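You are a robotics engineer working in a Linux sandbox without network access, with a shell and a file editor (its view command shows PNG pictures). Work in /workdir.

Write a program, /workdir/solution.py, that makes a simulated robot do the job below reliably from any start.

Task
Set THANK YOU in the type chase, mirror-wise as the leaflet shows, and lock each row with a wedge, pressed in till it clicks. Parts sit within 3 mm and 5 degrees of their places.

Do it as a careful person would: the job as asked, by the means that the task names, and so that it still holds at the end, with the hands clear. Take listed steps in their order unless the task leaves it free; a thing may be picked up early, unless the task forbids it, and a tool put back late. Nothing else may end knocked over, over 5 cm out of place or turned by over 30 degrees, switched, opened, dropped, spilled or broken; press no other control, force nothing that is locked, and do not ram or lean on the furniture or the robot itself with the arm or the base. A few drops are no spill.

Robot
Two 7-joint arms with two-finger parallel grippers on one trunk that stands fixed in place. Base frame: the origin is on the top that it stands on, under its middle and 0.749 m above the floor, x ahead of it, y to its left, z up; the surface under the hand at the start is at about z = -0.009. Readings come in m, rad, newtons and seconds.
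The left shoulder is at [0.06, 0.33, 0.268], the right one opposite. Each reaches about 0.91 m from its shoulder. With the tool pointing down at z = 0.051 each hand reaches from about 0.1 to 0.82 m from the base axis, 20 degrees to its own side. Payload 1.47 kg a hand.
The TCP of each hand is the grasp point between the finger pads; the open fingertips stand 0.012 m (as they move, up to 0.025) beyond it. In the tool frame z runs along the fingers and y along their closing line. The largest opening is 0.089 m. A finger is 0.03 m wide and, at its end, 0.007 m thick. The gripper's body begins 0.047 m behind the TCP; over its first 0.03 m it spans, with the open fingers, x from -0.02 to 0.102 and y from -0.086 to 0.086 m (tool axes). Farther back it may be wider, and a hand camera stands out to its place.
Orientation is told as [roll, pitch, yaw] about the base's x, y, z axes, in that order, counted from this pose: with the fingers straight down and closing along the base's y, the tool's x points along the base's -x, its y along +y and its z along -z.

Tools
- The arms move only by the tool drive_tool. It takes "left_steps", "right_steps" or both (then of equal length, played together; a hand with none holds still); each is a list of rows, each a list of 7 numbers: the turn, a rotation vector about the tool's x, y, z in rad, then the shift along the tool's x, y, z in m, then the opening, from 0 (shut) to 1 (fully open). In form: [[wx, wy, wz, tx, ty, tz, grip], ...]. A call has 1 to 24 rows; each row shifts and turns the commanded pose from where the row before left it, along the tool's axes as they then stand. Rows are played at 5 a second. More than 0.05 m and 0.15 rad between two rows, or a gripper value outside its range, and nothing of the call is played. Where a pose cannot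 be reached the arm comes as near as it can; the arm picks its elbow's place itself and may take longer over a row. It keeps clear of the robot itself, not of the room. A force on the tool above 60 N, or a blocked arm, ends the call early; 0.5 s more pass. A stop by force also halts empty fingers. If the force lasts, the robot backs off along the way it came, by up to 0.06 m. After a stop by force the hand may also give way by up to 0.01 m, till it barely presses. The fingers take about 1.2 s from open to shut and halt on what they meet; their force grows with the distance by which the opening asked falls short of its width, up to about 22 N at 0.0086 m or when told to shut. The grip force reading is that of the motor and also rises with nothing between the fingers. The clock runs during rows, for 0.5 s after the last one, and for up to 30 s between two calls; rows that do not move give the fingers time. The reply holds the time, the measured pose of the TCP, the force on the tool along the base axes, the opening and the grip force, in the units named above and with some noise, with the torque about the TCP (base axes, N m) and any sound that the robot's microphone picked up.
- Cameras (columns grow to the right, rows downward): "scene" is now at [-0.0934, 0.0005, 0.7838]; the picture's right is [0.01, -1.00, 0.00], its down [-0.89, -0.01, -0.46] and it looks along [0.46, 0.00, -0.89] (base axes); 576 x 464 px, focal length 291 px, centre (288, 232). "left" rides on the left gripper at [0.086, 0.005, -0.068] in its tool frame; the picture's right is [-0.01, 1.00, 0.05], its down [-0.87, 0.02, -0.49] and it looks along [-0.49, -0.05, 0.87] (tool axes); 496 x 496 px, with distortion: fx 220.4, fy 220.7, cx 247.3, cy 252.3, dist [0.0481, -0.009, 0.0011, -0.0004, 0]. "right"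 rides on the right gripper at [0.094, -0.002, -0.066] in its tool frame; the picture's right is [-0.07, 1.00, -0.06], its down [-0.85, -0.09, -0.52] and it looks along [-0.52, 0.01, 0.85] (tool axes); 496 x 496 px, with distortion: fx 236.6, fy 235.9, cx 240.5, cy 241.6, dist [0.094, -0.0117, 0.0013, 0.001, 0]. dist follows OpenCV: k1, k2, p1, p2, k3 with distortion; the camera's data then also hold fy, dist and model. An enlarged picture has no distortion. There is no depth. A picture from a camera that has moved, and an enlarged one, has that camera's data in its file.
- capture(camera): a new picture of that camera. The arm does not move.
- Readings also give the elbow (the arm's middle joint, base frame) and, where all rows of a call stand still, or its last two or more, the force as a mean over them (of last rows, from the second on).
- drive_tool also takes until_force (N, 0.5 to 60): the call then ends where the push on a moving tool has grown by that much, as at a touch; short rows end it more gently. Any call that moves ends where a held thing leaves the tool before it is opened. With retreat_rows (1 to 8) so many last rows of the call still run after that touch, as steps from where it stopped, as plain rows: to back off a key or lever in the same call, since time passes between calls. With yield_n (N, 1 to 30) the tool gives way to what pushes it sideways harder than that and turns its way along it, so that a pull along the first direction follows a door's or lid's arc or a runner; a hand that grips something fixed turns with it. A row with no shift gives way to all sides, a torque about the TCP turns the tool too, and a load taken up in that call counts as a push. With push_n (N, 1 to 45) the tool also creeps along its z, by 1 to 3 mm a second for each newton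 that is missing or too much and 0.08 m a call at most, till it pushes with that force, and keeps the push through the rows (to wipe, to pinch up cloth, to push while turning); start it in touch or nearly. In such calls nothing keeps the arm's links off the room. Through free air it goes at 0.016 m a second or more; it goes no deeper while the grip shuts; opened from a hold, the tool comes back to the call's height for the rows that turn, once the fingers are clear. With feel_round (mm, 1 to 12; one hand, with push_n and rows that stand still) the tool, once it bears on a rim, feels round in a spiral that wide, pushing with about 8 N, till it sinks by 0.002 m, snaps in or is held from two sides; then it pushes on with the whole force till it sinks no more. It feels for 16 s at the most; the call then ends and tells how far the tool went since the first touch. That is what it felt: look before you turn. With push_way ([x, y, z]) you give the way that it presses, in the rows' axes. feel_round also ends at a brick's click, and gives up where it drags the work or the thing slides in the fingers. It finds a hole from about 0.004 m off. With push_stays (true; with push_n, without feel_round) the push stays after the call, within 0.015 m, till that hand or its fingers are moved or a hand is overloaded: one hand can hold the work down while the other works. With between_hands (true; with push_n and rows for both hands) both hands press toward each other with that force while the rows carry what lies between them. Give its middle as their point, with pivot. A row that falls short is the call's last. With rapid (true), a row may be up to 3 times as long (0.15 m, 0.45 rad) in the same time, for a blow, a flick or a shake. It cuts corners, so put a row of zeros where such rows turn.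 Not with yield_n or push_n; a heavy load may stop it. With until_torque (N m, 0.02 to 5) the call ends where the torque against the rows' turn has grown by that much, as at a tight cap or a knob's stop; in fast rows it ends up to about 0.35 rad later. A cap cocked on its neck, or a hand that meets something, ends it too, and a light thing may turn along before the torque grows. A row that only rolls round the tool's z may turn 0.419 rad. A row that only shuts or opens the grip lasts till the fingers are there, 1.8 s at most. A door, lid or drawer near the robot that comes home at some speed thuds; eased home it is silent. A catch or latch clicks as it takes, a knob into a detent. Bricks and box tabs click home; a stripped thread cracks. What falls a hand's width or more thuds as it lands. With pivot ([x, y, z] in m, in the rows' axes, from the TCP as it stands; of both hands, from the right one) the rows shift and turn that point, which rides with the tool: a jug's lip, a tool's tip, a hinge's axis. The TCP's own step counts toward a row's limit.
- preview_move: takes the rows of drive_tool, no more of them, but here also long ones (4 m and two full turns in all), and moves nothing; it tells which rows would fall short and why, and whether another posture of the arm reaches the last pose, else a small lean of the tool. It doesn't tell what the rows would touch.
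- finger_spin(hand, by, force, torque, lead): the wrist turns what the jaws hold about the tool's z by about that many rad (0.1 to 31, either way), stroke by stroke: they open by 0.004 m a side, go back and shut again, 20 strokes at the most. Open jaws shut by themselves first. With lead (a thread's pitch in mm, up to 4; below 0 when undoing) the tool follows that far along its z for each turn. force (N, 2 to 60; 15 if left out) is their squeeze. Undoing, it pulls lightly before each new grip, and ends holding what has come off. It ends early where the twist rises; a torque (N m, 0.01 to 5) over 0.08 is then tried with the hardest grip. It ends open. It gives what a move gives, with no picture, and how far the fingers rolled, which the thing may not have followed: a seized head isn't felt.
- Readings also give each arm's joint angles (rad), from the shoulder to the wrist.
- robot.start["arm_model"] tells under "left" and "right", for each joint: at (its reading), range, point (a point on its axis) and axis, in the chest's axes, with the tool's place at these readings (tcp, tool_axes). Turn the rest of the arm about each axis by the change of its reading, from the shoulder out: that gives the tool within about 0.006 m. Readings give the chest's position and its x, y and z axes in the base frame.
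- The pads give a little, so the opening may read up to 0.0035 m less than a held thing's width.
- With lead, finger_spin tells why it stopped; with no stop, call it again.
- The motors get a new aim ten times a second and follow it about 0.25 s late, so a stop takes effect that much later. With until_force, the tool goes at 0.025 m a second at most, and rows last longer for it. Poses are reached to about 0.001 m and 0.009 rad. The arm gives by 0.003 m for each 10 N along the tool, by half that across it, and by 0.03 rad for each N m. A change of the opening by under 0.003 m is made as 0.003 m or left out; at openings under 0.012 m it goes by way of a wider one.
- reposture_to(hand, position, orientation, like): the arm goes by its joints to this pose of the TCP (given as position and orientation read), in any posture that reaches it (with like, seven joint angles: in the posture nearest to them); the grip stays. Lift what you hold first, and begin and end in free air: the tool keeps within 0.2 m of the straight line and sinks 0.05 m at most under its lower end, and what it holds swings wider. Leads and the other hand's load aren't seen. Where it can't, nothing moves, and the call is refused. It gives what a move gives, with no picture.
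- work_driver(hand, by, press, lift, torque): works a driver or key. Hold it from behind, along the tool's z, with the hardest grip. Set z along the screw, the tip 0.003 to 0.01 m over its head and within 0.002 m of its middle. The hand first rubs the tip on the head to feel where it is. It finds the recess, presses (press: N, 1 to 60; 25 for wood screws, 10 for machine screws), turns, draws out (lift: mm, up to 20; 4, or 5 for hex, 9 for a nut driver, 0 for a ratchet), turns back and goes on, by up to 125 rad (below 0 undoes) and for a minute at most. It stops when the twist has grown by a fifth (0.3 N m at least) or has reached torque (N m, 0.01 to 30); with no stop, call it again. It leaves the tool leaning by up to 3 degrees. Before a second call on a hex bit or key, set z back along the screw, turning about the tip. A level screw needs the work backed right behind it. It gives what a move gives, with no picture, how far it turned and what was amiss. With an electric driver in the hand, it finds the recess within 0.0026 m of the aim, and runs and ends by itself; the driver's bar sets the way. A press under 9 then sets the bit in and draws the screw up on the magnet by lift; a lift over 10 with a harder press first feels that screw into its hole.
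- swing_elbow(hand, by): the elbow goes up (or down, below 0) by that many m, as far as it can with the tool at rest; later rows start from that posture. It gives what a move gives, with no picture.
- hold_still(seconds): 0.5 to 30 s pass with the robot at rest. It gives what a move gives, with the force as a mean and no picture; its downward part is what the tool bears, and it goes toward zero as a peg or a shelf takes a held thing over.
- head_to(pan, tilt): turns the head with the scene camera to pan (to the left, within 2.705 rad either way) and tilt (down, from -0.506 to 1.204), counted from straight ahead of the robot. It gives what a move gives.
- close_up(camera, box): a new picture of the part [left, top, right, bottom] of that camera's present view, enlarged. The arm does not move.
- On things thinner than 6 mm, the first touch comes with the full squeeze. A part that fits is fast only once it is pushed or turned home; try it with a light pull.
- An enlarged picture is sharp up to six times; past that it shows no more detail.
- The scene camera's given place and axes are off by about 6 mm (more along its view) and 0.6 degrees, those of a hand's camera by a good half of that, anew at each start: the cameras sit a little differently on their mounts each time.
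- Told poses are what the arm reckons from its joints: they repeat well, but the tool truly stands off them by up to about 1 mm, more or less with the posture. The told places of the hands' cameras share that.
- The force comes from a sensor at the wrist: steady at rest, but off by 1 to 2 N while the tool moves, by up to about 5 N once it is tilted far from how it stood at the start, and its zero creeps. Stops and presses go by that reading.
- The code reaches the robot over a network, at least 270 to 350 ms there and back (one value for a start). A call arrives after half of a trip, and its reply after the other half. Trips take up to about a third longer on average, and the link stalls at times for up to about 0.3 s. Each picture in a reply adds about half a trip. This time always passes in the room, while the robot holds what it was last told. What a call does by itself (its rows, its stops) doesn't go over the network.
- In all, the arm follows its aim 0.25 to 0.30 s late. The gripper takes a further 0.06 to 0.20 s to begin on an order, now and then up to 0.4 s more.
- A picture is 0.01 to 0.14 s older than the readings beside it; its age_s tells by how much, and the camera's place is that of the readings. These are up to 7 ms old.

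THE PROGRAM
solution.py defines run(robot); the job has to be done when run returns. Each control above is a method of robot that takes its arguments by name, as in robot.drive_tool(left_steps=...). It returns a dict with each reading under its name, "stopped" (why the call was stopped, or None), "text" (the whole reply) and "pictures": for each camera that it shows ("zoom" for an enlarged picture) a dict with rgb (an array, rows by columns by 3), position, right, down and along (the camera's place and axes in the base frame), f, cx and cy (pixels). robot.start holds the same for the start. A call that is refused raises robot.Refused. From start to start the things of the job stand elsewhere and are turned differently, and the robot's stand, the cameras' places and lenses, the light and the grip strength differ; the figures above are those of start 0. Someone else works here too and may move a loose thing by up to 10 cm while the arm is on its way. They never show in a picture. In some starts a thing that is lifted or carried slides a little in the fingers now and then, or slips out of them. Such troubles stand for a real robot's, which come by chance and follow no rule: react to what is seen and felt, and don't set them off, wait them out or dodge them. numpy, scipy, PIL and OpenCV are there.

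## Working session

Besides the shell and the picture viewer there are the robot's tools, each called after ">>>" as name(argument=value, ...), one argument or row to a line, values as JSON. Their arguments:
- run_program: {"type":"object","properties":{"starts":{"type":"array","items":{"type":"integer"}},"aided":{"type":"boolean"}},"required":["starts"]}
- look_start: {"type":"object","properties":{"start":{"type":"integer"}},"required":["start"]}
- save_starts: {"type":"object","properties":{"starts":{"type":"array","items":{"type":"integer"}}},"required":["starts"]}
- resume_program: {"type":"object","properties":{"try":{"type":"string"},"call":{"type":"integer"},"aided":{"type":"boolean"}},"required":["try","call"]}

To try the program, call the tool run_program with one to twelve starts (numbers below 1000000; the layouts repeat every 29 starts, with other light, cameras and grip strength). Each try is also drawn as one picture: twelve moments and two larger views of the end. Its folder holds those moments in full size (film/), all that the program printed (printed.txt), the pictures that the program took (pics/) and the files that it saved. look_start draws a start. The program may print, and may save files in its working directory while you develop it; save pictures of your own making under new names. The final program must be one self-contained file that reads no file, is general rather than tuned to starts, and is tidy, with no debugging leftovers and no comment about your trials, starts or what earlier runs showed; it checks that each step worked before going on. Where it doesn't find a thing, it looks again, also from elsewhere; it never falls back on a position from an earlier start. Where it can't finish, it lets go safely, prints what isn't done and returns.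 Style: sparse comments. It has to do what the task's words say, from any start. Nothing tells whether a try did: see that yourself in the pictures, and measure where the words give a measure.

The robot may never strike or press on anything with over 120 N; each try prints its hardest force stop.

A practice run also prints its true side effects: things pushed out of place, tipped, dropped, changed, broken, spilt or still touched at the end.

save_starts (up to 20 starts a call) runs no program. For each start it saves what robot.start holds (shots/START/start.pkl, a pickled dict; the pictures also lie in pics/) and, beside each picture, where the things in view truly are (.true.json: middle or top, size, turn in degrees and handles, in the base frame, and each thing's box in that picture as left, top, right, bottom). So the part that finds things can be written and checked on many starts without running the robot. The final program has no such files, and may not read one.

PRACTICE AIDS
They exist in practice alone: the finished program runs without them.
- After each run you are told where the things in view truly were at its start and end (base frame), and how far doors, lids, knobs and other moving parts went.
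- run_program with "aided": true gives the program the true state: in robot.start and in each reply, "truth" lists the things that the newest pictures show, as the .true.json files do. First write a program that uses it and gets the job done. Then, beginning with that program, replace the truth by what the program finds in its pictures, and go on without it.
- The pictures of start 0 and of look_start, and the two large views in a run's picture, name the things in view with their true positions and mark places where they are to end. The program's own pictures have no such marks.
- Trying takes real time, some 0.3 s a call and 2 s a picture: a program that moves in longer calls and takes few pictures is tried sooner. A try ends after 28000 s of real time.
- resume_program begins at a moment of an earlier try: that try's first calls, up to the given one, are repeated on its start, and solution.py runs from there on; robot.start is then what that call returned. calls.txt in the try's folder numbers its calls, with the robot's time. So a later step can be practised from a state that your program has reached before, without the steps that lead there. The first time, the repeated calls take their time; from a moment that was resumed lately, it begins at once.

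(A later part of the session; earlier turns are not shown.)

```bash
cd /workdir && wc -l src/*.py && cat src/a_head.py src/b_shapes.py src/c_vision.py
```

```text
   95 src/a_head.py
  137 src/b_shapes.py
  188 src/c_vision.py
  174 src/d_find.py
  237 src/e_arm.py
  153 src/f_room.py
  289 src/g_plan.py
  306 src/h_scout.py
  258 src/i_job.py
 1837 total
"""Sets THANK YOU mirror-wise in the type chase and locks each row with a wedge."""
import collections
import functools
import itertools

import cv2
import numpy as np
from scipy import ndimage
from scipy.optimize import least_squares
from scipy.spatial.transform import Rotation

MM = 0.001
EX, EY, EZ = np.eye(3)
DOWN = np.diag([-1.0, 1.0, -1.0])
SIDE = {"left": 1, "right": -1}
OTHER = {"left": "right", "right": "left"}


class Trouble(Exception):
    """A step did not work out; the caller looks again and retries."""


# ---------------------------------------------------------------- geometry

def rot(w):
    return cv2.Rodrigues(np.asarray(w, float))[0]


def rotvec(R):
    return Rotation.from_matrix(R).as_rotvec()


def unit(v):
    v = np.asarray(v, float)
    return v / (np.linalg.norm(v, axis=-1, keepdims=True) + 1e-12)


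def wrap(a):
    return (a + np.pi) % (2 * np.pi) - np.pi


def swing(a, b):
    """The shortest rotation vector that takes direction a to direction b."""
    axis = np.cross(a, b)
    return unit(axis) * np.arctan2(np.linalg.norm(axis), np.dot(a, b))


class Pose:
    def __init__(self, p=(0, 0, 0), R=np.eye(3)):
        self.p, self.R = np.array(p, float), np.array(R, float)

    def __mul__(self, other):
        return Pose(self(other.p), self.R @ other.R)

    def __call__(self, points):
        return np.asarray(points, float) @ self.R.T + self.p

    def local(self, points):
        return (np.asarray(points, float) - self.p) @ self.R

    def inv(self):
        return Pose(-self.p @ self.R, self.R.T)

    def moved(self, shift=(0, 0, 0), turn=(0, 0, 0)):
        return Pose(self.p + shift, rot(turn) @ self.R)

    def turned_about(self, point, turn):
        return Pose(point + rot(turn) @ (self.p - point), rot(turn) @ self.R)

    @property
    def yaw(self):
        return np.arctan2(self.R[1, 0], self.R[0, 0])


def alike(a, b, shift, turn):
    return np.linalg.norm(a.p - b.p) < shift and np.trace(a.R.T @ b.R) > 1 + 2 * np.cos(turn)


class Box:
    def __init__(self, pose, half):
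        self.pose, self.half = pose, np.array(half, float)

    def distance(self, points):
        d = np.abs(self.pose.local(points)) - self.half
        return np.linalg.norm(np.maximum(d, 0), axis=-1) + np.minimum(d.max(-1), 0)

    def corners(self):
        return self.pose(np.array(list(itertools.product((-1, 1), repeat=3))) * self.half)

    def hides(self, points, eye):
        start = self.pose.local(points)
        ray = self.pose.local(eye) - start + 1e-12
        a, b = (-self.half - start) / ray, (self.half - start) / ray
        enter, leave = np.minimum(a, b).max(-1), np.maximum(a, b).min(-1)
        return (enter < leave) & (leave > 0) & (enter < 1)


# ---------------------------------------------------------------- the things (mm, before scaling)

ROWS = ("THANK", "YOU")
WEDGE = "wedge"
WIDTH = dict(T=26, H=27.5, A=32, N=29, K=30.5, Y=33.5, O=25, U=24, wedge=14)
LENGTH, BODY, RELIEF, BEVEL = 34.0, 20.5, 2.9, 0.15
WEDGE_HEIGHT, TAPER_HEIGHT, TAPER_FOOT = 20.0, 7.4, 9.0
CHASE = (204.0, 128.0, 16.0)
SLOTS = ((-81.25, 80.47, 27.95), (-49.65, 48.75, -27.95))  # left end, right end, middle line
SLOT_WIDTH, SLOT_DEPTH = 35.0, 10.0
LEAFLET = (420.0, 193.0, 265.0)
EITHER_WAY = ("H", "N", "O", WEDGE)


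def mirrored(half):
    return half + [(-x, y) for x, y in half[::-1] if x]


def arc(radius, y, start, end):
    return [(radius * np.cos(a), y + radius * np.sin(a)) for a in np.radians(np.linspace(start, end, 10))]


# Outlines with the raised face on their left.
GLYPHS = {
    "T": [mirrored([(3.1, -15), (3.1, 8.8), (11.5, 8.8), (11.5, 15)])],
    "H": [mirrored([(6.05, -3.1), (6.05, -15), (12.25, -15), (12.25, 15), (6.05, 15), (6.05, 3.1)])],
    "A": [mirrored([(5.9, -9.1), (8, -15), (14.5, -15), (4, 15)]), [(0, 7.6), (3.7, -3), (-3.7, -3)]],
    "N": [[(-13, 15), (-13, -15), (-5.6, -15), (6.8, 5), (6.8, -15), (13, -15), (13, 15), (5.6, 15), (-6.8, -5),
           (-6.8, 15)]],
    "K": [[(-13.75, 15), (-0.9, 3.1), (-13.75, -15), (-6.1, -15), (3.7, -1.2), (7.55, -4.7), (7.55, -15),
           (13.75, -15), (13.75, 15), (7.55, 15), (7.55, 3.6), (-4.8, 15)]],
    "Y": [mirrored([(3.1, -15), (3.1, -2.2), (15.25, 15), (7.6, 15), (0, 4.4)])],
    "O": [arc(11, 4, 0, 180) + arc(11, -4, 180, 360), arc(4.8, 4, 180, 0) + arc(4.8, -4, 360, 180)],
    "U": [[(-10.5, 15)] + arc(10.5, -4.5, 180, 360) + [(10.5, 15), (4.6, 15)] + arc(4.5, -4.3, 360, 180)
          + [(-4.6, 15)]],
}


def sides(ring):
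    ring = np.array(ring, float)
    return zip(ring, np.roll(ring, -1, axis=0))


@functools.cache
def glyph_mask(letter):
    mask = np.zeros((200, 200), np.uint8)
    return cv2.fillPoly(mask, [np.round((np.array(r) * 4 + 100) * 16).astype(np.int32) for r in GLYPHS[letter]],
                        1, shift=4)


def on_glyph(letter, xy):
    i = np.clip(np.round(xy * 4 + 100), 0, 199).astype(int)
    return glyph_mask(letter)[i[..., 1], i[..., 0]] > 0


class Shape:
    """Points along a thing's edges, with the faces that must be turned to a camera for each to show."""

    def __init__(self, kind, scale):
        self.kind, self.scale, self.edges = kind, scale, []
        self.spacing = {"chase": 2.5, "leaflet": 6.0}.get(kind, 1.3)
        if kind == "chase":
            self.build_chase()
        elif kind == "leaflet":
            w, d, h = LEAFLET
            foot = [(-w / 2, d / 5, h / 5), (-w / 2, 0, 0), (w / 2, 0, 0), (w / 2, d / 5, h / 5)]
            for a, b in itertools.pairwise(foot):
                self.edge(a, b, EZ, EZ)
        elif kind == WEDGE:
            w, h = WIDTH[kind] / 2, WEDGE_HEIGHT / 2
            self.prism(mirrored([(TAPER_FOOT / 2, -h), (w, TAPER_HEIGHT - h), (w, h)]))
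            self.half = np.array([w, LENGTH / 2, h]) * scale * MM
        else:
            self.build_block()
        points, self.along, self.face1, self.face2, self.lighter, both = map(np.array, zip(*self.edges))
        self.points, self.both = points * scale * MM, both.astype(bool)

    def edge(self, a, b, face1, face2, lighter=(0, 0, 0), both=False):
        a, b = np.array(a, float), np.array(b, float)
        n = max(1, round(np.linalg.norm(b - a) / self.spacing))
        self.edges += [(a + (b - a) * (i + 0.5) / n, unit(b - a), face1, face2, lighter, both) for i in range(n)]

    def prism(self, section):
        ring = [(x - BEVEL * np.sign(x), 0, z - BEVEL * np.sign(z)) for x, z in section]
        normals = [np.cross(EY, unit(b - a)) for a, b in sides(ring)]
        end = EY * (LENGTH / 2 - BEVEL)
        for i, (a, b) in enumerate(sides(ring)):
            self.edge(a + end, b + end, normals[i], EY)
            self.edge(a - end, b - end, normals[i], -EY)
            if normals[i] @ normals[i - 1] < 0.9:
                self.edge(a - end, a + end, normals[i], normals[i - 1])
            else:
                self.edge(a - end, a + end, normals[i], -normals[i - 1], both=True)
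                self.edge(a - end, a + end, -normals[i], normals[i - 1], both=True)

    def build_block(self):
        w, h = WIDTH[self.kind] / 2, (BODY + RELIEF) / 2
        self.half = np.array([w, LENGTH / 2, h]) * self.scale * MM
        self.prism(mirrored([(w, -h), (w, h - RELIEF)]))
        for ring in GLYPHS[self.kind]:
            for a, b in sides([(x, y, h) for x, y in ring]):
                out = np.cross(unit(b - a), EZ)
                self.edge(a, b, EZ, -out, out, True)
                self.edge(a - RELIEF * EZ, b - RELIEF * EZ, EZ, out, out, True)

    def build_chase(self):
        x, y = CHASE[0] / 2, CHASE[1] / 2
        for a, b in sides([(-x, -y, 0), (x, -y, 0), (x, y, 0), (-x, y, 0)]):
            self.edge(a, b, EZ, EZ)
        for left, right, middle in SLOTS:
            low, high = middle - SLOT_WIDTH / 2, middle + SLOT_WIDTH / 2
            for a, b in sides([(left, low, 0), (right, low, 0), (right, high, 0), (left, high, 0)]):
                inward = np.cross(EZ, unit(b - a))
                self.edge(a, b, EZ, -inward, inward, True)
                self.edge(a, b, EZ, inward - 0.15 * EZ, -inward, True)
                self.edge(a - SLOT_DEPTH * EZ, b - SLOT_DEPTH * EZ, EZ, inward, inward, True)

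    def visible(self, pose, eye, covers=()):
        ray = pose.local(eye) - self.points
        a, b = (ray * self.face1).sum(1) > 0, (ray * self.face2).sum(1) > 0
        seen = np.where(self.both, a & b, a | b)
        if self.kind in GLYPHS:
            rise = (self.half[2] - self.points[:, 2]) / np.maximum(ray[:, 2], 1e-6)
            for share in (0.5, 1.0):
                xy = (self.points + ray * rise[:, None] * share + self.lighter * 0.4 * MM)[:, :2]
                seen &= ~((rise > 1e-6) & on_glyph(self.kind, xy / (self.scale * MM)))
        world = pose(self.points)
        for box in covers:
            seen &= ~box.hides(world, eye)
        return seen


@functools.cache
def shape_of(kind, scale=1.0):
    return Shape(kind, scale)


# ---------------------------------------------------------------- pictures

OPPONENT = np.array([[1 / 3, 1, 0.5], [1 / 3, -1, 0.5], [1 / 3, 0, -1]], np.float32)


def camera_pose(picture):
    u, _, v = np.linalg.svd(np.stack([picture[k] for k in ("right", "down", "along")], 1))
    return Pose(picture["position"], u @ v)


def sample(image, uv):
    flat = np.ascontiguousarray(uv, np.float32).reshape(len(uv), -1, 2)
    out = cv2.remap(image, flat, None, cv2.INTER_LINEAR, borderMode=cv2.BORDER_REPLICATE)
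    return out.reshape(uv.shape[:-1] + image.shape[2:])


class View:
    """A picture without distortion, and where it was taken from."""

    def __init__(self, rgb, pose, f, centre, valid=None):
        self.rgb, self.pose, self.f, self.centre = rgb, pose, f, np.array(centre, float)
        self.valid = np.ones(rgb.shape[:2], bool) if valid is None else valid
        self.log = np.log(rgb.astype(np.float32) + 12)
        self.cache = {}

    def project(self, points):
        d = self.pose.local(points)
        return d[..., :2] / np.maximum(d[..., 2:], 1e-3) * self.f + self.centre

    def rays(self, uv):
        xy = (np.asarray(uv, float) - self.centre) / self.f
        return np.concatenate([xy, np.ones_like(xy[..., :1])], -1) @ self.pose.R.T

    def ground(self, uv, z):
        ray = self.rays(uv)
        return self.pose.p + ray * (z - self.pose.p[2]) / ray[..., 2:]

    def pixel(self, point):
        return max(self.pose.local(point)[2], 0.02) / self.f

    def shows(self, uv, margin=3):
        size = np.array(self.rgb.shape[1::-1])
        i = np.clip(uv, 0, size - 1).astype(int)
        return ((uv >= margin) & (uv < size - 1 - margin)).all(-1) & self.valid[i[..., 1], i[..., 0]]

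    def smooth(self, sigma):
        sigma = max(0.8, round(sigma * 2) / 2)
        if sigma not in self.cache:
            self.cache[sigma] = cv2.GaussianBlur(self.log @ OPPONENT, (0, 0), sigma)
        return self.cache[sigma]

    def edges(self, sigma):
        """Edge direction as (cos 2a, sin 2a), fading to zero where there is only grain."""
        key = ("edges", round(sigma * 2))
        if key not in self.cache:
            gx, gy = (cv2.Scharr(self.smooth(sigma), -1, *d) / 32 for d in ((1, 0), (0, 1)))
            xx, yy, xy = (gx * gx).sum(-1), (gy * gy).sum(-1), (gx * gy).sum(-1)
            floor = max(5 * np.percentile((xx + yy)[self.valid][::7], 40), (0.018 / max(sigma, 0.8)) ** 2)
            self.cache[key] = np.dstack([xx - yy, 2 * xy]) / (xx + yy + np.float32(floor))[..., None]
        return self.cache[key]

    def trace(self, shape, pose, covers=()):
        """The shown edge points: in the room, in the picture, their normals there, and their lighter side."""
        points = pose(shape.points)
        uv = self.project(points)
        keep = shape.visible(pose, self.pose.p, covers) & self.shows(uv)
        points, uv = points[keep], uv[keep]
        normal = unit(self.project(points + shape.along[keep] @ pose.R.T * 1e-4) - uv)[:, ::-1] * (1, -1)
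        lighter = self.project(points + shape.lighter[keep] @ pose.R.T * 1e-4) - uv
        return points, uv, normal, np.sign(np.round((lighter * normal).sum(1), 9))

    def measure(self, shape, pose, reach, covers=()):
        """Searches across each edge point for the picture's edge. Offsets are in pixels."""
        points, uv, normal, lighter = self.trace(shape, pose, covers)
        if len(points) < 12:
            return None
        step = max(0.5, reach / self.pixel(points.mean(0)) / 7)
        k = np.arange(-9, 10)
        profile = sample(self.smooth(step * 0.7), uv[:, None] + normal[:, None] * (k * step)[:, None])
        slope = profile[:, 2:] - profile[:, :-2]
        strength = np.linalg.norm(slope, axis=-1)
        signed = slope @ np.float32([1, 0, 0] if shape.kind == "chase" else [0.7, 0.4, 0.8]) * lighter[:, None]
        strength = np.where(lighter[:, None] == 0, strength, np.maximum(signed, 0))
        inner = strength[:, 1:-1]
        peaks = inner * (inner >= strength[:, :-2]) * (inner >= strength[:, 2:])
        best = (np.sqrt(peaks) * np.exp(-0.5 * (k[2:-2] / 6) ** 2)).argmax(1)
        rows = np.arange(len(best))
        a, b, c = (strength[rows, best + i] for i in range(3))
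        offset = (k[2:-2][best] + np.clip(0.5 * (a - c) / (a - 2 * b + c - 1e-9), -1, 1)) * step
        peak = peaks[rows, best]
        return points, uv, normal, offset, peak ** 2 / (peak ** 2 + 0.04 ** 2), step

    def gradient(self, points, normal):
        """How the picture of each point moves along its normal as the point moves."""
        d = self.pose.local(points)
        g = np.column_stack([normal, -(normal * d[:, :2]).sum(1) / d[:, 2]]) * self.f / d[:, 2:]
        return g @ self.pose.R.T

    def support(self, shape, pose, covers=()):
        """How well the picture bears a pose out: near 1 for a match, near 0 for none."""
        points, uv, normal, _ = self.trace(shape, pose, covers)
        if len(points) < 25:
            return 0.0
        sigma = float(np.clip(0.2 * MM / self.pixel(points.mean(0)), 0.8, 1.5))
        field = sample(self.edges(sigma), uv[:, None] + normal[:, None] * sigma * np.array([[-1], [0], [1]]))
        wanted = np.column_stack([normal[:, 0] ** 2 - normal[:, 1] ** 2, 2 * normal[:, 0] * normal[:, 1]])
        agree = (field * wanted[:, None]).sum(-1)
        return float(np.maximum(3 * agree - 2 * np.linalg.norm(field, axis=-1), 0).max(1).mean())


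def overhead(views, low, high, z, pixel):
    """The views of one standpoint, redrawn as if the camera looked straight down."""
    eye = views[0].pose.p
    size = np.round((np.array(high) - low) / pixel).astype(int)
    f, centre = (eye[2] - z) / pixel, np.array([high[1] - eye[1], high[0] - eye[0]]) / pixel
    pose = Pose(eye, np.stack([-EY, -EX, -EZ], 1))
    v, u = np.indices(size)
    points = np.dstack([high[0] - v * pixel, high[1] - u * pixel, np.full(size, z)])
    rgb, valid = None, np.zeros(size, bool)
    for view in views:
        uv = view.project(points)
        shown = view.shows(uv, 1)
        if not shown.any():
            continue
        shrink = pixel / view.pixel(points[shown].mean(0))
        drawn = sample(cv2.GaussianBlur(view.rgb, (0, 0), 0.35 * shrink) if shrink > 1.3 else view.rgb, uv)
        rgb = drawn if rgb is None else np.where(shown[..., None], drawn, rgb)
        valid |= shown
    if rgb is None:
        raise Trouble("the place is out of the picture")
    return View(rgb, pose, f, centre, valid)


# How far a fit may stray from its first guess: shifts in m, then turns in rad, along the base axes.
FREE = np.array([0.01, 0.01, 0.01, 0.3, 0.3, 0.3])
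FLAT = np.array([0.01, 0.01, 0.01, 1e-5, 1e-5, 0.3])
SLIDING = np.array([0.01, 0.01, 1e-6, 1e-5, 1e-5, 0.3])


def refine(shape, guess, views, reach=2.5 * MM, freedom=FREE, covers=()):
    """Fits a pose to the edges in the views. Gives the pose and its support."""
    pose = guess
    for share in (1, 1, 0.6, 0.6, 0.35, 0.2):
        found = [(v, m) for v in views if (m := v.measure(shape, pose, reach * share, covers)) is not None]
        if not found:
            return guess, 0.0
        rows, offsets, weights = [], [], []
        for view, (points, _, normal, offset, weight, step) in found:
            g = view.gradient(points, normal)
            rows.append(np.hstack([g, np.cross(points - pose.p, g)]) / (2 * step))
            offsets.append(offset / (2 * step))
            weights.append(weight)
        J, offset, weight = np.vstack(rows) * freedom, np.concatenate(offsets), np.concatenate(weights)
        strayed = np.r_[pose.p - guess.p, rotvec(pose.R @ guess.R.T)] / freedom
        change = np.zeros(6)
        for softness in (6, 2, 1, 1):
            w = 0.3 * weight / (1 + (offset - J @ change) ** 2 / softness) ** 2
            change = np.linalg.solve((J.T * w) @ J + np.eye(6), (J.T * w) @ offset - strayed)
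        pose = pose.moved(*np.split(change * freedom, 2))
    return pose, float(np.mean([v.support(shape, pose, covers) for v, _ in found]))


def sweep(shape, view, poses, span, step, covers=(), keep=3):
    """Slides each pose over a level grid and gives those that meet the picture's edges best."""
    pixel = view.pixel(poses[0].p)
    key = ("sweep", round(2 * step / pixel))
    if key not in view.cache:
        field = view.edges(float(np.clip(0.3 * step / pixel, 0.8, 2)))
        view.cache[key] = cv2.GaussianBlur(field, (0, 0), 0.55 * step / pixel)
    ticks = np.arange(-round(span / step), round(span / step) + 1) * step
    shifts = np.array([(x, y, 0) for x in ticks for y in ticks])
    results = []
    for pose in poses:
        _, uv, normal, _ = view.trace(shape, pose, covers)
        if len(uv) < 20:
            continue
        uv, normal = uv[::2].astype(np.float32), normal[::2]
        moves = (view.project(pose.p + shifts) - view.project(pose.p)).astype(np.float32)
        wanted = np.float32([normal[:, 0] ** 2 - normal[:, 1] ** 2, 2 * normal[:, 0] * normal[:, 1]]).T
        score = sample(view.cache[key], moves[:, None] + uv).reshape(len(moves), -1) @ wanted.ravel() / (len(uv) + 8)
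        results.append((score.max(), pose.moved(shifts[score.argmax()])))
    return [pose for _, pose in sorted(results, key=lambda r: -r[0])[:keep]]


def best_fit(shape, guesses, views, **options):
    return max((refine(shape, g, views, **options) for g in guesses), key=lambda r: r[1], default=(None, 0.0))
```

```bash
cd /workdir && cat src/e_arm.py src/f_room.py
```

```text
# ---------------------------------------------------------------- arms

OPEN = 0.089
FINGER = 0.016  # half the width of a finger


def fingertip(opening):
    """How far the fingertips stand beyond the TCP: they ride on swinging links."""
    return np.sqrt(0.055 ** 2 - (opening / 2 - 0.009) ** 2) - 0.030


def lattice(xs, ys, zs, radius):
    return [(x, y, z, radius) for x in xs for y in ys for z in zs]


@functools.cache
def finger_balls(opening):
    y, tip = opening / 2, fingertip(opening)
    balls = lattice(np.linspace(-FINGER, FINGER, 11), (y, y + 0.007), tip - np.array([0, 0.008, 0.02, 0.04]), 0)
    balls += lattice((-0.008, 0, 0.008), [y + 0.013], tip - np.array([0.008, 0.02, 0.032]), 0)
    return np.vstack([balls, np.array(balls) * (1, -1, 1, 1)])


def finger_boxes(tool, opening):
    return [Box(tool * Pose((0, s * (opening / 2 + 0.008), fingertip(opening) - 0.04)), (0.0175, 0.0075, 0.041))
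            for s in (-1, 1)]


def gap(balls, others):
    between = np.linalg.norm(balls[:, None, :3] - others[:, :3], axis=-1)
    return (between - balls[:, 3:] - others[:, 3]).min()


def rod(a, b, radius, count):
    return np.column_stack([np.linspace(a, b, count), np.full(count, radius)])


def placed(pose, balls):
    return np.column_stack([pose(balls[:, :3]), balls[:, 3]])


class Arm:
    """One arm's kinematics, its latest readings and its camera."""

    def __init__(self, name, start):
        self.name = name
        model = start["arm_model"][name]
        chest = Pose(start["chest position"], np.array(start["chest axes"]).T)
        self.at, self.limits = np.array(model["at"]), np.array(model["range"])
        self.points = chest(np.vstack([model["point"], model["tcp"]]))
        self.axes = unit(np.array(model["axis"]) @ chest.R.T)
        self.tool_axes = rot(rotvec(chest.R @ np.array(model["tool_axes"]).T))
        self.outward = SIDE[name] * np.sign(self.forward(np.zeros(7))[2][:, 1:2])
        self.read(start)
        self.lens = start["pictures"][name]
        self.mount = self.pose.inv() * camera_pose(self.lens)
        self.mount_error = Pose()
        self.white = np.zeros(3)
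        self.aim, self.opening = self.pose, OPEN
        self.parked = False
        self.part = self.grasp = None

    def read(self, reply):
        turn = Rotation.from_euler("xyz", reply[self.name + "_orientation"]).as_matrix()
        self.pose = Pose(reply[self.name + "_position"], turn @ DOWN)
        self.q = np.array(reply[self.name + "_joint angles"])
        self.force = np.array(reply[self.name + "_force"])
        self.width = reply[self.name + "_grip_width"]

    def aimed(self, goal):
        """Keeps track of the commanded pose, from which rows start; the measured one scatters about it."""
        share = 0.2 if alike(self.pose, goal, 2 * MM, 0.015) else 1
        self.aim = goal.moved(share * (self.pose.p - goal.p), share * rotvec(self.pose.R @ goal.R.T))

    def forward(self, q):
        R, points, axes = np.eye(3), [self.points[0]], []
        for i in range(7):
            axes.append(R @ self.axes[i])
            R = R @ rot(self.axes[i] * (q[i] - self.at[i]))
            points.append(points[-1] + R @ (self.points[i + 1] - self.points[i]))
        return Pose(points[-1], R @ self.tool_axes), np.array(points[:-1]), np.array(axes)

    def solve(self, goal, seed):
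        """Joint angles for a tool pose, with the upper arm's roll left as in the seed."""
        q = np.array(seed, float)
        for _ in range(22):
            pose, points, axes = self.forward(q)
            error = np.r_[goal.p - pose.p, 0.2 * cv2.Rodrigues(goal.R @ pose.R.T)[0].ravel()]
            if np.linalg.norm(error) < 1e-4:
                q[[4, 6]] = wrap(q[[4, 6]])
                return q if np.all((q > self.limits[:, 0] + 0.06) & (q < self.limits[:, 1] - 0.06)) else None
            J = np.hstack([np.cross(axes, pose.p - points), 0.2 * axes]).T * (1, 1, 0, 1, 1, 1, 1)
            step = J.T @ np.linalg.solve(J @ J.T + 1e-4 * np.eye(6), error)
            q += step * min(1, 0.5 / np.abs(step).max())
        return None

    def postures(self, goal):
        """Ways to reach a pose, the elbow-up one first, as (awkwardness, joint angles)."""
        reach = goal.p - self.points[0]
        if np.linalg.norm(goal((0, 0, -0.247)) - self.points[0]) > 0.72:
            return
        heading = -SIDE[self.name] * np.arctan2(reach[1], reach[0])
        ways = [(0, 0, 0), (0.5, 0.6, 0), (0.5, -0.6, 0)]
        if np.hypot(*reach[:2]) < 0.26:
            ways += [(3, roll, np.pi) for roll in (0.3, -0.3, 0.7, -0.7)]
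        for awkward, roll, wrist in ways:
            seed = np.array([heading - roll, -0.2, roll, 2.6, wrist, 0.74 * np.cos(wrist), 0])
            pose, _, axes = self.forward(seed)
            twist = pose.R.T @ goal.R
            seed[6] = np.arctan2(twist[1, 0] - twist[0, 1], twist[0, 0] + twist[1, 1]) * (axes[6] @ pose.R[:, 2])
            q = self.solve(goal, seed)
            if q is not None:
                yield awkward, q

    def hand_balls(self, opening):
        y, tip = opening / 2, fingertip(opening)
        knuckle = min(0.05 + y, 0.082)
        balls = lattice((-0.012, 0.012), [y + 0.011], [tip - 0.05], 0.007)
        balls += list(rod((0, y + 0.015, tip - 0.052), (0, knuckle - 0.006, -0.04 - 0.45 * y), 0.011, 4))
        balls += lattice((-0.014, 0.014), (0.012, 0.036), (-0.057, -0.08), 0.015)
        balls += lattice([0], [0.012], (-0.11, -0.14, -0.17), 0.04)
        balls += lattice([-0.052], [0.012], (-0.085, -0.11), 0.01)
        camera = [np.r_[self.mount((0, 0, -0.012)), 0.02], np.r_[self.mount.p + (-0.025, 0, -0.035), 0.012]]
        return np.vstack([balls, np.array(balls) * (1, -1, 1, 1), camera])

    def balls(self, q, opening):
        """Balls round the column and upper arm, the forearm, and the wrist and hand."""
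        pose, (shoulder, _, _, elbow, _, wrist, _), axes = self.forward(q)
        out, along = axes * self.outward, axes[4] * np.sign(axes[4] @ (elbow - wrist))
        upper = [rod(shoulder * (1, 1, 0.1), shoulder, 0.064, 8), np.r_[elbow, 0.055],
                 rod(shoulder - 0.085 * out[1], (shoulder + 3 * elbow) / 4, 0.055, 5)]
        forearm = [rod(wrist + 0.12 * along, wrist + 0.27 * along, 0.048, 4), np.r_[elbow + 0.07 * out[3], 0.05],
                   np.r_[wrist + 0.06 * out[5], 0.04]]
        tips = lattice((-0.011, 0.011), (-opening / 2 - 0.005, opening / 2 + 0.005), (0.018, 0), 0.006)
        hand = np.vstack([tips, self.hand_balls(opening), rod((0, 0, -0.19), (0, 0, -0.25), 0.042, 3)])
        return np.vstack(upper), np.vstack(forearm), np.vstack([placed(pose, hand), np.r_[wrist, 0.045]])


def rows_between(start, goal, opening, step=0.03, turn=0.12):
    w = rotvec(start.R.T @ goal.R)
    n = int(max(1, np.ceil(np.linalg.norm(goal.p - start.p) / step), np.ceil(np.linalg.norm(w) / turn)))
    return [[*map(float, w / n), *map(float, (goal.p - start.p) / n @ start.R @ rot(w * i / n)), opening / OPEN]
            for i in range(n)]


def raw_pixels(lens, pose, points):
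    d = pose.local(points)
    xy = np.clip(d[:, :2] / np.maximum(d[:, 2:], 1e-3), -1.5, 1.5)
    r2 = (xy ** 2).sum(1, keepdims=True)
    k1, k2 = lens.get("dist", (0, 0))[:2]
    return xy * (1 + k1 * r2 + k2 * r2 ** 2) * lens["f"] + (lens["cx"], lens["cy"])


class Body:
    """The robot's controls, in base coordinates."""

    def __init__(self, robot):
        self.robot = robot
        self.arms = {name: Arm(name, robot.start) for name in SIDE}
        self.clicks = self.bumps = 0

    def call(self, control, **arguments):
        try:
            reply = getattr(self.robot, control)(**arguments)
        except self.robot.Refused as refusal:
            raise Trouble(f"{control} was refused: {refusal}") from None
        if "left_position" in reply:
            for arm in self.arms.values():
                arm.read(reply)
            self.clicks += any(sound in str(reply.get("heard")) for sound in ("snap", "click"))
            self.bumps += "blocked" in (reply["stopped"] or "")
        return reply

    def drive(self, arm, goal, step=0.02, **options):
        """Moves in a straight line from the commanded pose. Tells whether a touch ended the move early."""
        start, arm.parked = arm.aim, False
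        rows = rows_between(start, goal, arm.opening, step)
        for i in range(0, len(rows), 24):
            reply = self.call("drive_tool", **{arm.name + "_steps": rows[i:i + 24]}, **options)
            if reply["stopped"]:
                break
        way = unit(goal.p - start.p)
        arm.aimed(Pose(start.p + way * (way @ (arm.pose.p - start.p)), goal.R) if reply["stopped"] else goal)
        self.check_hold(arm)
        if reply["stopped"] and not options or "out of reach" in reply["text"]:
            raise Trouble(f"the {arm.name} arm did not arrive: {reply['stopped'] or 'out of reach'}")
        return bool(reply["stopped"])

    def touch(self, arm, goal, force=4.0):
        return self.drive(arm, goal, 0.005, until_force=force)

    def reposture(self, arm, goal, q):
        arm.parked = False
        angles = Rotation.from_matrix(goal.R @ DOWN).as_euler("xyz")
        reply = self.call("reposture_to", hand=arm.name, position=goal.p.tolist(), orientation=angles.tolist(),
                          like=q.tolist())
        arm.aimed(goal)
        self.check_hold(arm)
        if reply["stopped"] or np.linalg.norm(arm.pose.p - goal.p) > 0.005:
            raise Trouble(f"the {arm.name} arm did not arrive: {reply['stopped']}")

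    def grip(self, arm, opening):
        arm.opening = float(np.clip(opening, 0, OPEN))
        self.call("drive_tool", **{arm.name + "_steps": [[0, 0, 0, 0, 0, 0, arm.opening / OPEN]] * 2})

    def check_hold(self, arm):
        part = arm.part
        if part is not None:
            part.pose = arm.pose * arm.grasp.inv()
            if arm.width < 2 * part.extent(np.round(arm.grasp.R[:, 1])) - 6 * MM:
                arm.part, part.lost = None, True
                raise Trouble(f"the {part.kind} is not in the fingers")

    def close_up(self, camera, lens, pose, points, error):
        uv = raw_pixels(lens, pose, points)
        size = lens["rgb"].shape[1::-1]
        low, high = np.clip(uv.min(0), 0, np.array(size) - 40), np.clip(uv.max(0), 40, size)
        picture = self.call("close_up", camera=camera, box=[*map(int, low), *map(int, high)])["pictures"]["zoom"]
        return view_of(picture, error)

    def look(self, arm, point, radius, masked=True):
        if radius is None:
            return None
        pose = arm.pose * arm.mount
        ring = point + radius * np.vstack([pose.R.T[:2], -pose.R.T[:2]])
        view = self.close_up(arm.name, arm.lens, pose, ring, arm.mount_error)
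        if masked:
            links = Box(arm.pose * Pose((0, 0, fingertip(arm.width) - 0.06)), (0.016, 0.08, 0.021))
            for box in finger_boxes(arm.pose, arm.width) + [links]:
                view.valid &= ~covered(view, box.corners(), 3)
        return view


def view_of(picture, error):
    return View(picture["rgb"], camera_pose(picture) * error, picture["f"], (picture["cx"] - 0.5, picture["cy"] - 0.5))


# ---------------------------------------------------------------- what is known of the room

BOARD = 0.008  # thickness of the type boards
RIM = 0.088  # height taken for the rim of whatever else stands on the top
SHELF = 0.65  # the underside of the wall shelf
POST = rod((0, 0, 0), (-0.05, 0, 0.75), 0.052, 16)
HALF_TURN = Pose(R=rot(EZ * np.pi))


def upper_face(pose):
    axis = np.abs(pose.R[2]).argmax()
    return np.eye(3)[axis] * np.sign(pose.R[2, axis])


def face_up(face):
    return next(R for R in FACES if R[2] @ face > 0.9)


def tilt_of(pose):
    return np.arccos(min(1, np.abs(pose.R[2]).max()))


def upright(pose):
    return upper_face(pose)[2] > 0


def levelled(pose):
    return pose.moved(turn=swing(pose.R @ upper_face(pose), EZ)) if tilt_of(pose) < 0.05 else pose


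def corner_gap(a, b):
    return np.where(np.minimum(a, b) > 0, np.hypot(a, b), np.maximum(a, b))


class Part:
    def __init__(self, kind, scale, pose):
        self.kind, self.shape, self.pose = kind, shape_of(kind, scale), pose
        self.sure = False  # a hand's camera has shown what it is and which way up it lies
        self.lost = False
        self.seat = None  # its pose in the chase once it is set

    @property
    def box(self):
        return Box(self.pose, self.shape.half)

    def extent(self, direction):
        return np.abs(direction) @ self.shape.half


class Place:
    def __init__(self, row, index):
        self.row, self.index, self.kind = row, index, [*ROWS[row], WEDGE][index]
        self.part, self.clicked, self.clicks_before = None, False, 0

    def seat(self, scale):
        """Rows run from the right end of their slot; the wedge goes in at the left end."""
        left, right, middle = SLOTS[self.row]
        before = sum(WIDTH[letter] + 0.2 for letter in ROWS[self.row][:self.index])
        x = left + 0.9 + WIDTH[WEDGE] / 2 if self.kind == WEDGE else right - before - WIDTH[self.kind] / 2
        return Pose(np.array([x, middle, -SLOT_DEPTH]) * scale * MM + shape_of(self.kind, scale).half * EZ)

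    def vacate(self):
        self.part.seat = None
        self.part, self.clicked = None, False

    @property
    def done(self):
        return self.part is not None and (self.kind != WEDGE or self.clicked)

    def __str__(self):
        return f"the {self.kind} of {ROWS[self.row]}"


class Room:
    def __init__(self):
        self.scale, self.table = 1.0, -0.005
        self.chase = self.leaflet = self.top = self.bare = self.clutter = None
        self.parts, self.flat_spots = [], []

    @property
    def loose(self):
        return [part for part in self.parts if part.seat is None]

    def move_chase(self, pose):
        self.chase = pose
        for part in self.parts:
            if part.seat is not None:
                part.pose = pose * part.seat

    def frame_boxes(self):
        """The bars of the chase round its slots."""
        x, y, half = CHASE[0] / 2, CHASE[1] / 2, SLOT_WIDTH / 2
        (_, _, upper), (_, _, lower) = SLOTS
        bars = [(-x, x, upper + half, y), (-x, x, lower + half, upper - half), (-x, x, -y, lower - half)]
        for left, right, middle in SLOTS:
            bars += [(-x, left, middle - half, middle + half), (right, x, middle - half, middle + half)]
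        size = self.scale * MM / 2
        return [Box(self.chase * Pose(np.array([a + b, c + d, -CHASE[2]]) * size),
                    np.array([b - a, d - c, CHASE[2] - 1]) * size) for a, b, c, d in bars]

    def ledges(self):
        """The free parts of the frame on either side of the short slot."""
        return [self.chase(np.array([x, -38, 0]) * self.scale * MM) for x in (-80, 80)]

    def map_clutter(self, top, bare, robot):
        """Notes how far each point of the top is from things that stand on it, and where it is flat and free."""
        self.top, self.bare = top, bare
        known = robot | ~top.valid
        if self.leaflet is not None:
            w, d, h = np.array(LEAFLET) * MM
            known |= covered(top, self.leaflet([(x, d * k, h * k) for x in (-w / 2, w / 2) for k in (0, 1)]), 12)
        solid = cv2.morphologyEx(np.uint8(~bare & ~known), cv2.MORPH_OPEN, disc(8))
        ridge = cv2.morphologyEx(cv2.GaussianBlur(top.log[..., 2], (0, 0), 1), cv2.MORPH_TOPHAT, disc(5))
        rims = (ridge > 0.08) & cv2.dilate(solid, disc(2))
        ground = top.ground(np.dstack(np.indices(bare.shape)[::-1]), self.table)
        for height in np.linspace(0, RIM, 20):
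            solid |= sample(rims, top.project(ground + height * EZ))
        pixel = top.pixel(EZ * self.table)
        self.clutter = np.float32(ndimage.distance_transform_edt(1 - solid) - ndimage.distance_transform_edt(solid))
        self.clutter *= pixel
        busy = np.linalg.norm(cv2.GaussianBlur(top.edges(1.0), (0, 0), 1.5), axis=-1) + ~bare + (self.clutter < 0.05)
        busy = cv2.GaussianBlur(cv2.dilate(busy, disc(0.032 / pixel)), (0, 0), 4)
        handy = (np.abs(ground[..., 0] - 0.32) < 0.2) & (np.abs(ground[..., 1]) < 0.36)
        self.flat_spots = [ground[v, u] for u, v in peaks_of((1 - busy) * handy, 0.04 / pixel, 0.6)[:12]]

    def wide_gap(self, balls):
        """Clearance from the large things, whose places are known only roughly."""
        p = balls[:, :3]
        limit = max([0.54 if self.chase else 1] + [abs(part.pose.p[1]) + 0.12 for part in self.parts])
        before_shelf = 0.24 - p[:, 0] if self.leaflet is None else -0.15 - self.leaflet.local(p)[:, 1]
        gaps = [limit - np.abs(p[:, 1]), corner_gap(before_shelf, SHELF - p[:, 2])]
        if self.clutter is not None:
            aside = sample(self.clutter, self.top.project(p * (1, 1, 0) + EZ * self.table)[None])[0]
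            above = p[:, 2] - self.table - RIM - np.clip(-aside / 2, 0, 0.1)
            gaps.append(corner_gap(aside, above))
        if self.leaflet is not None:
            (x, y, z), (w, d, h) = self.leaflet.local(p).T, np.array(LEAFLET) * MM
            gaps += [np.max([(z * d - y * h) / np.hypot(d, h), np.abs(x) - w / 2, z - h], axis=0) - 4 * MM, d - y]
        return (np.min(gaps, axis=0) - balls[:, 3]).min()

    def part_gap(self, balls, skip=()):
        return min([(part.box.distance(balls[:, :3]) - balls[:, 3]).min() for part in self.parts if part not in skip],
                   default=1.0)

    def chase_gap(self, balls):
        if self.chase is None:
            return 1.0
        return (chase_box(self.chase, self.scale).distance(balls[:, :3]) - balls[:, 3]).min()

    def floor_gap(self, balls):
        return min(self.chase_gap(balls), (balls[:, 2] - balls[:, 3]).min() - self.table - BOARD)
```

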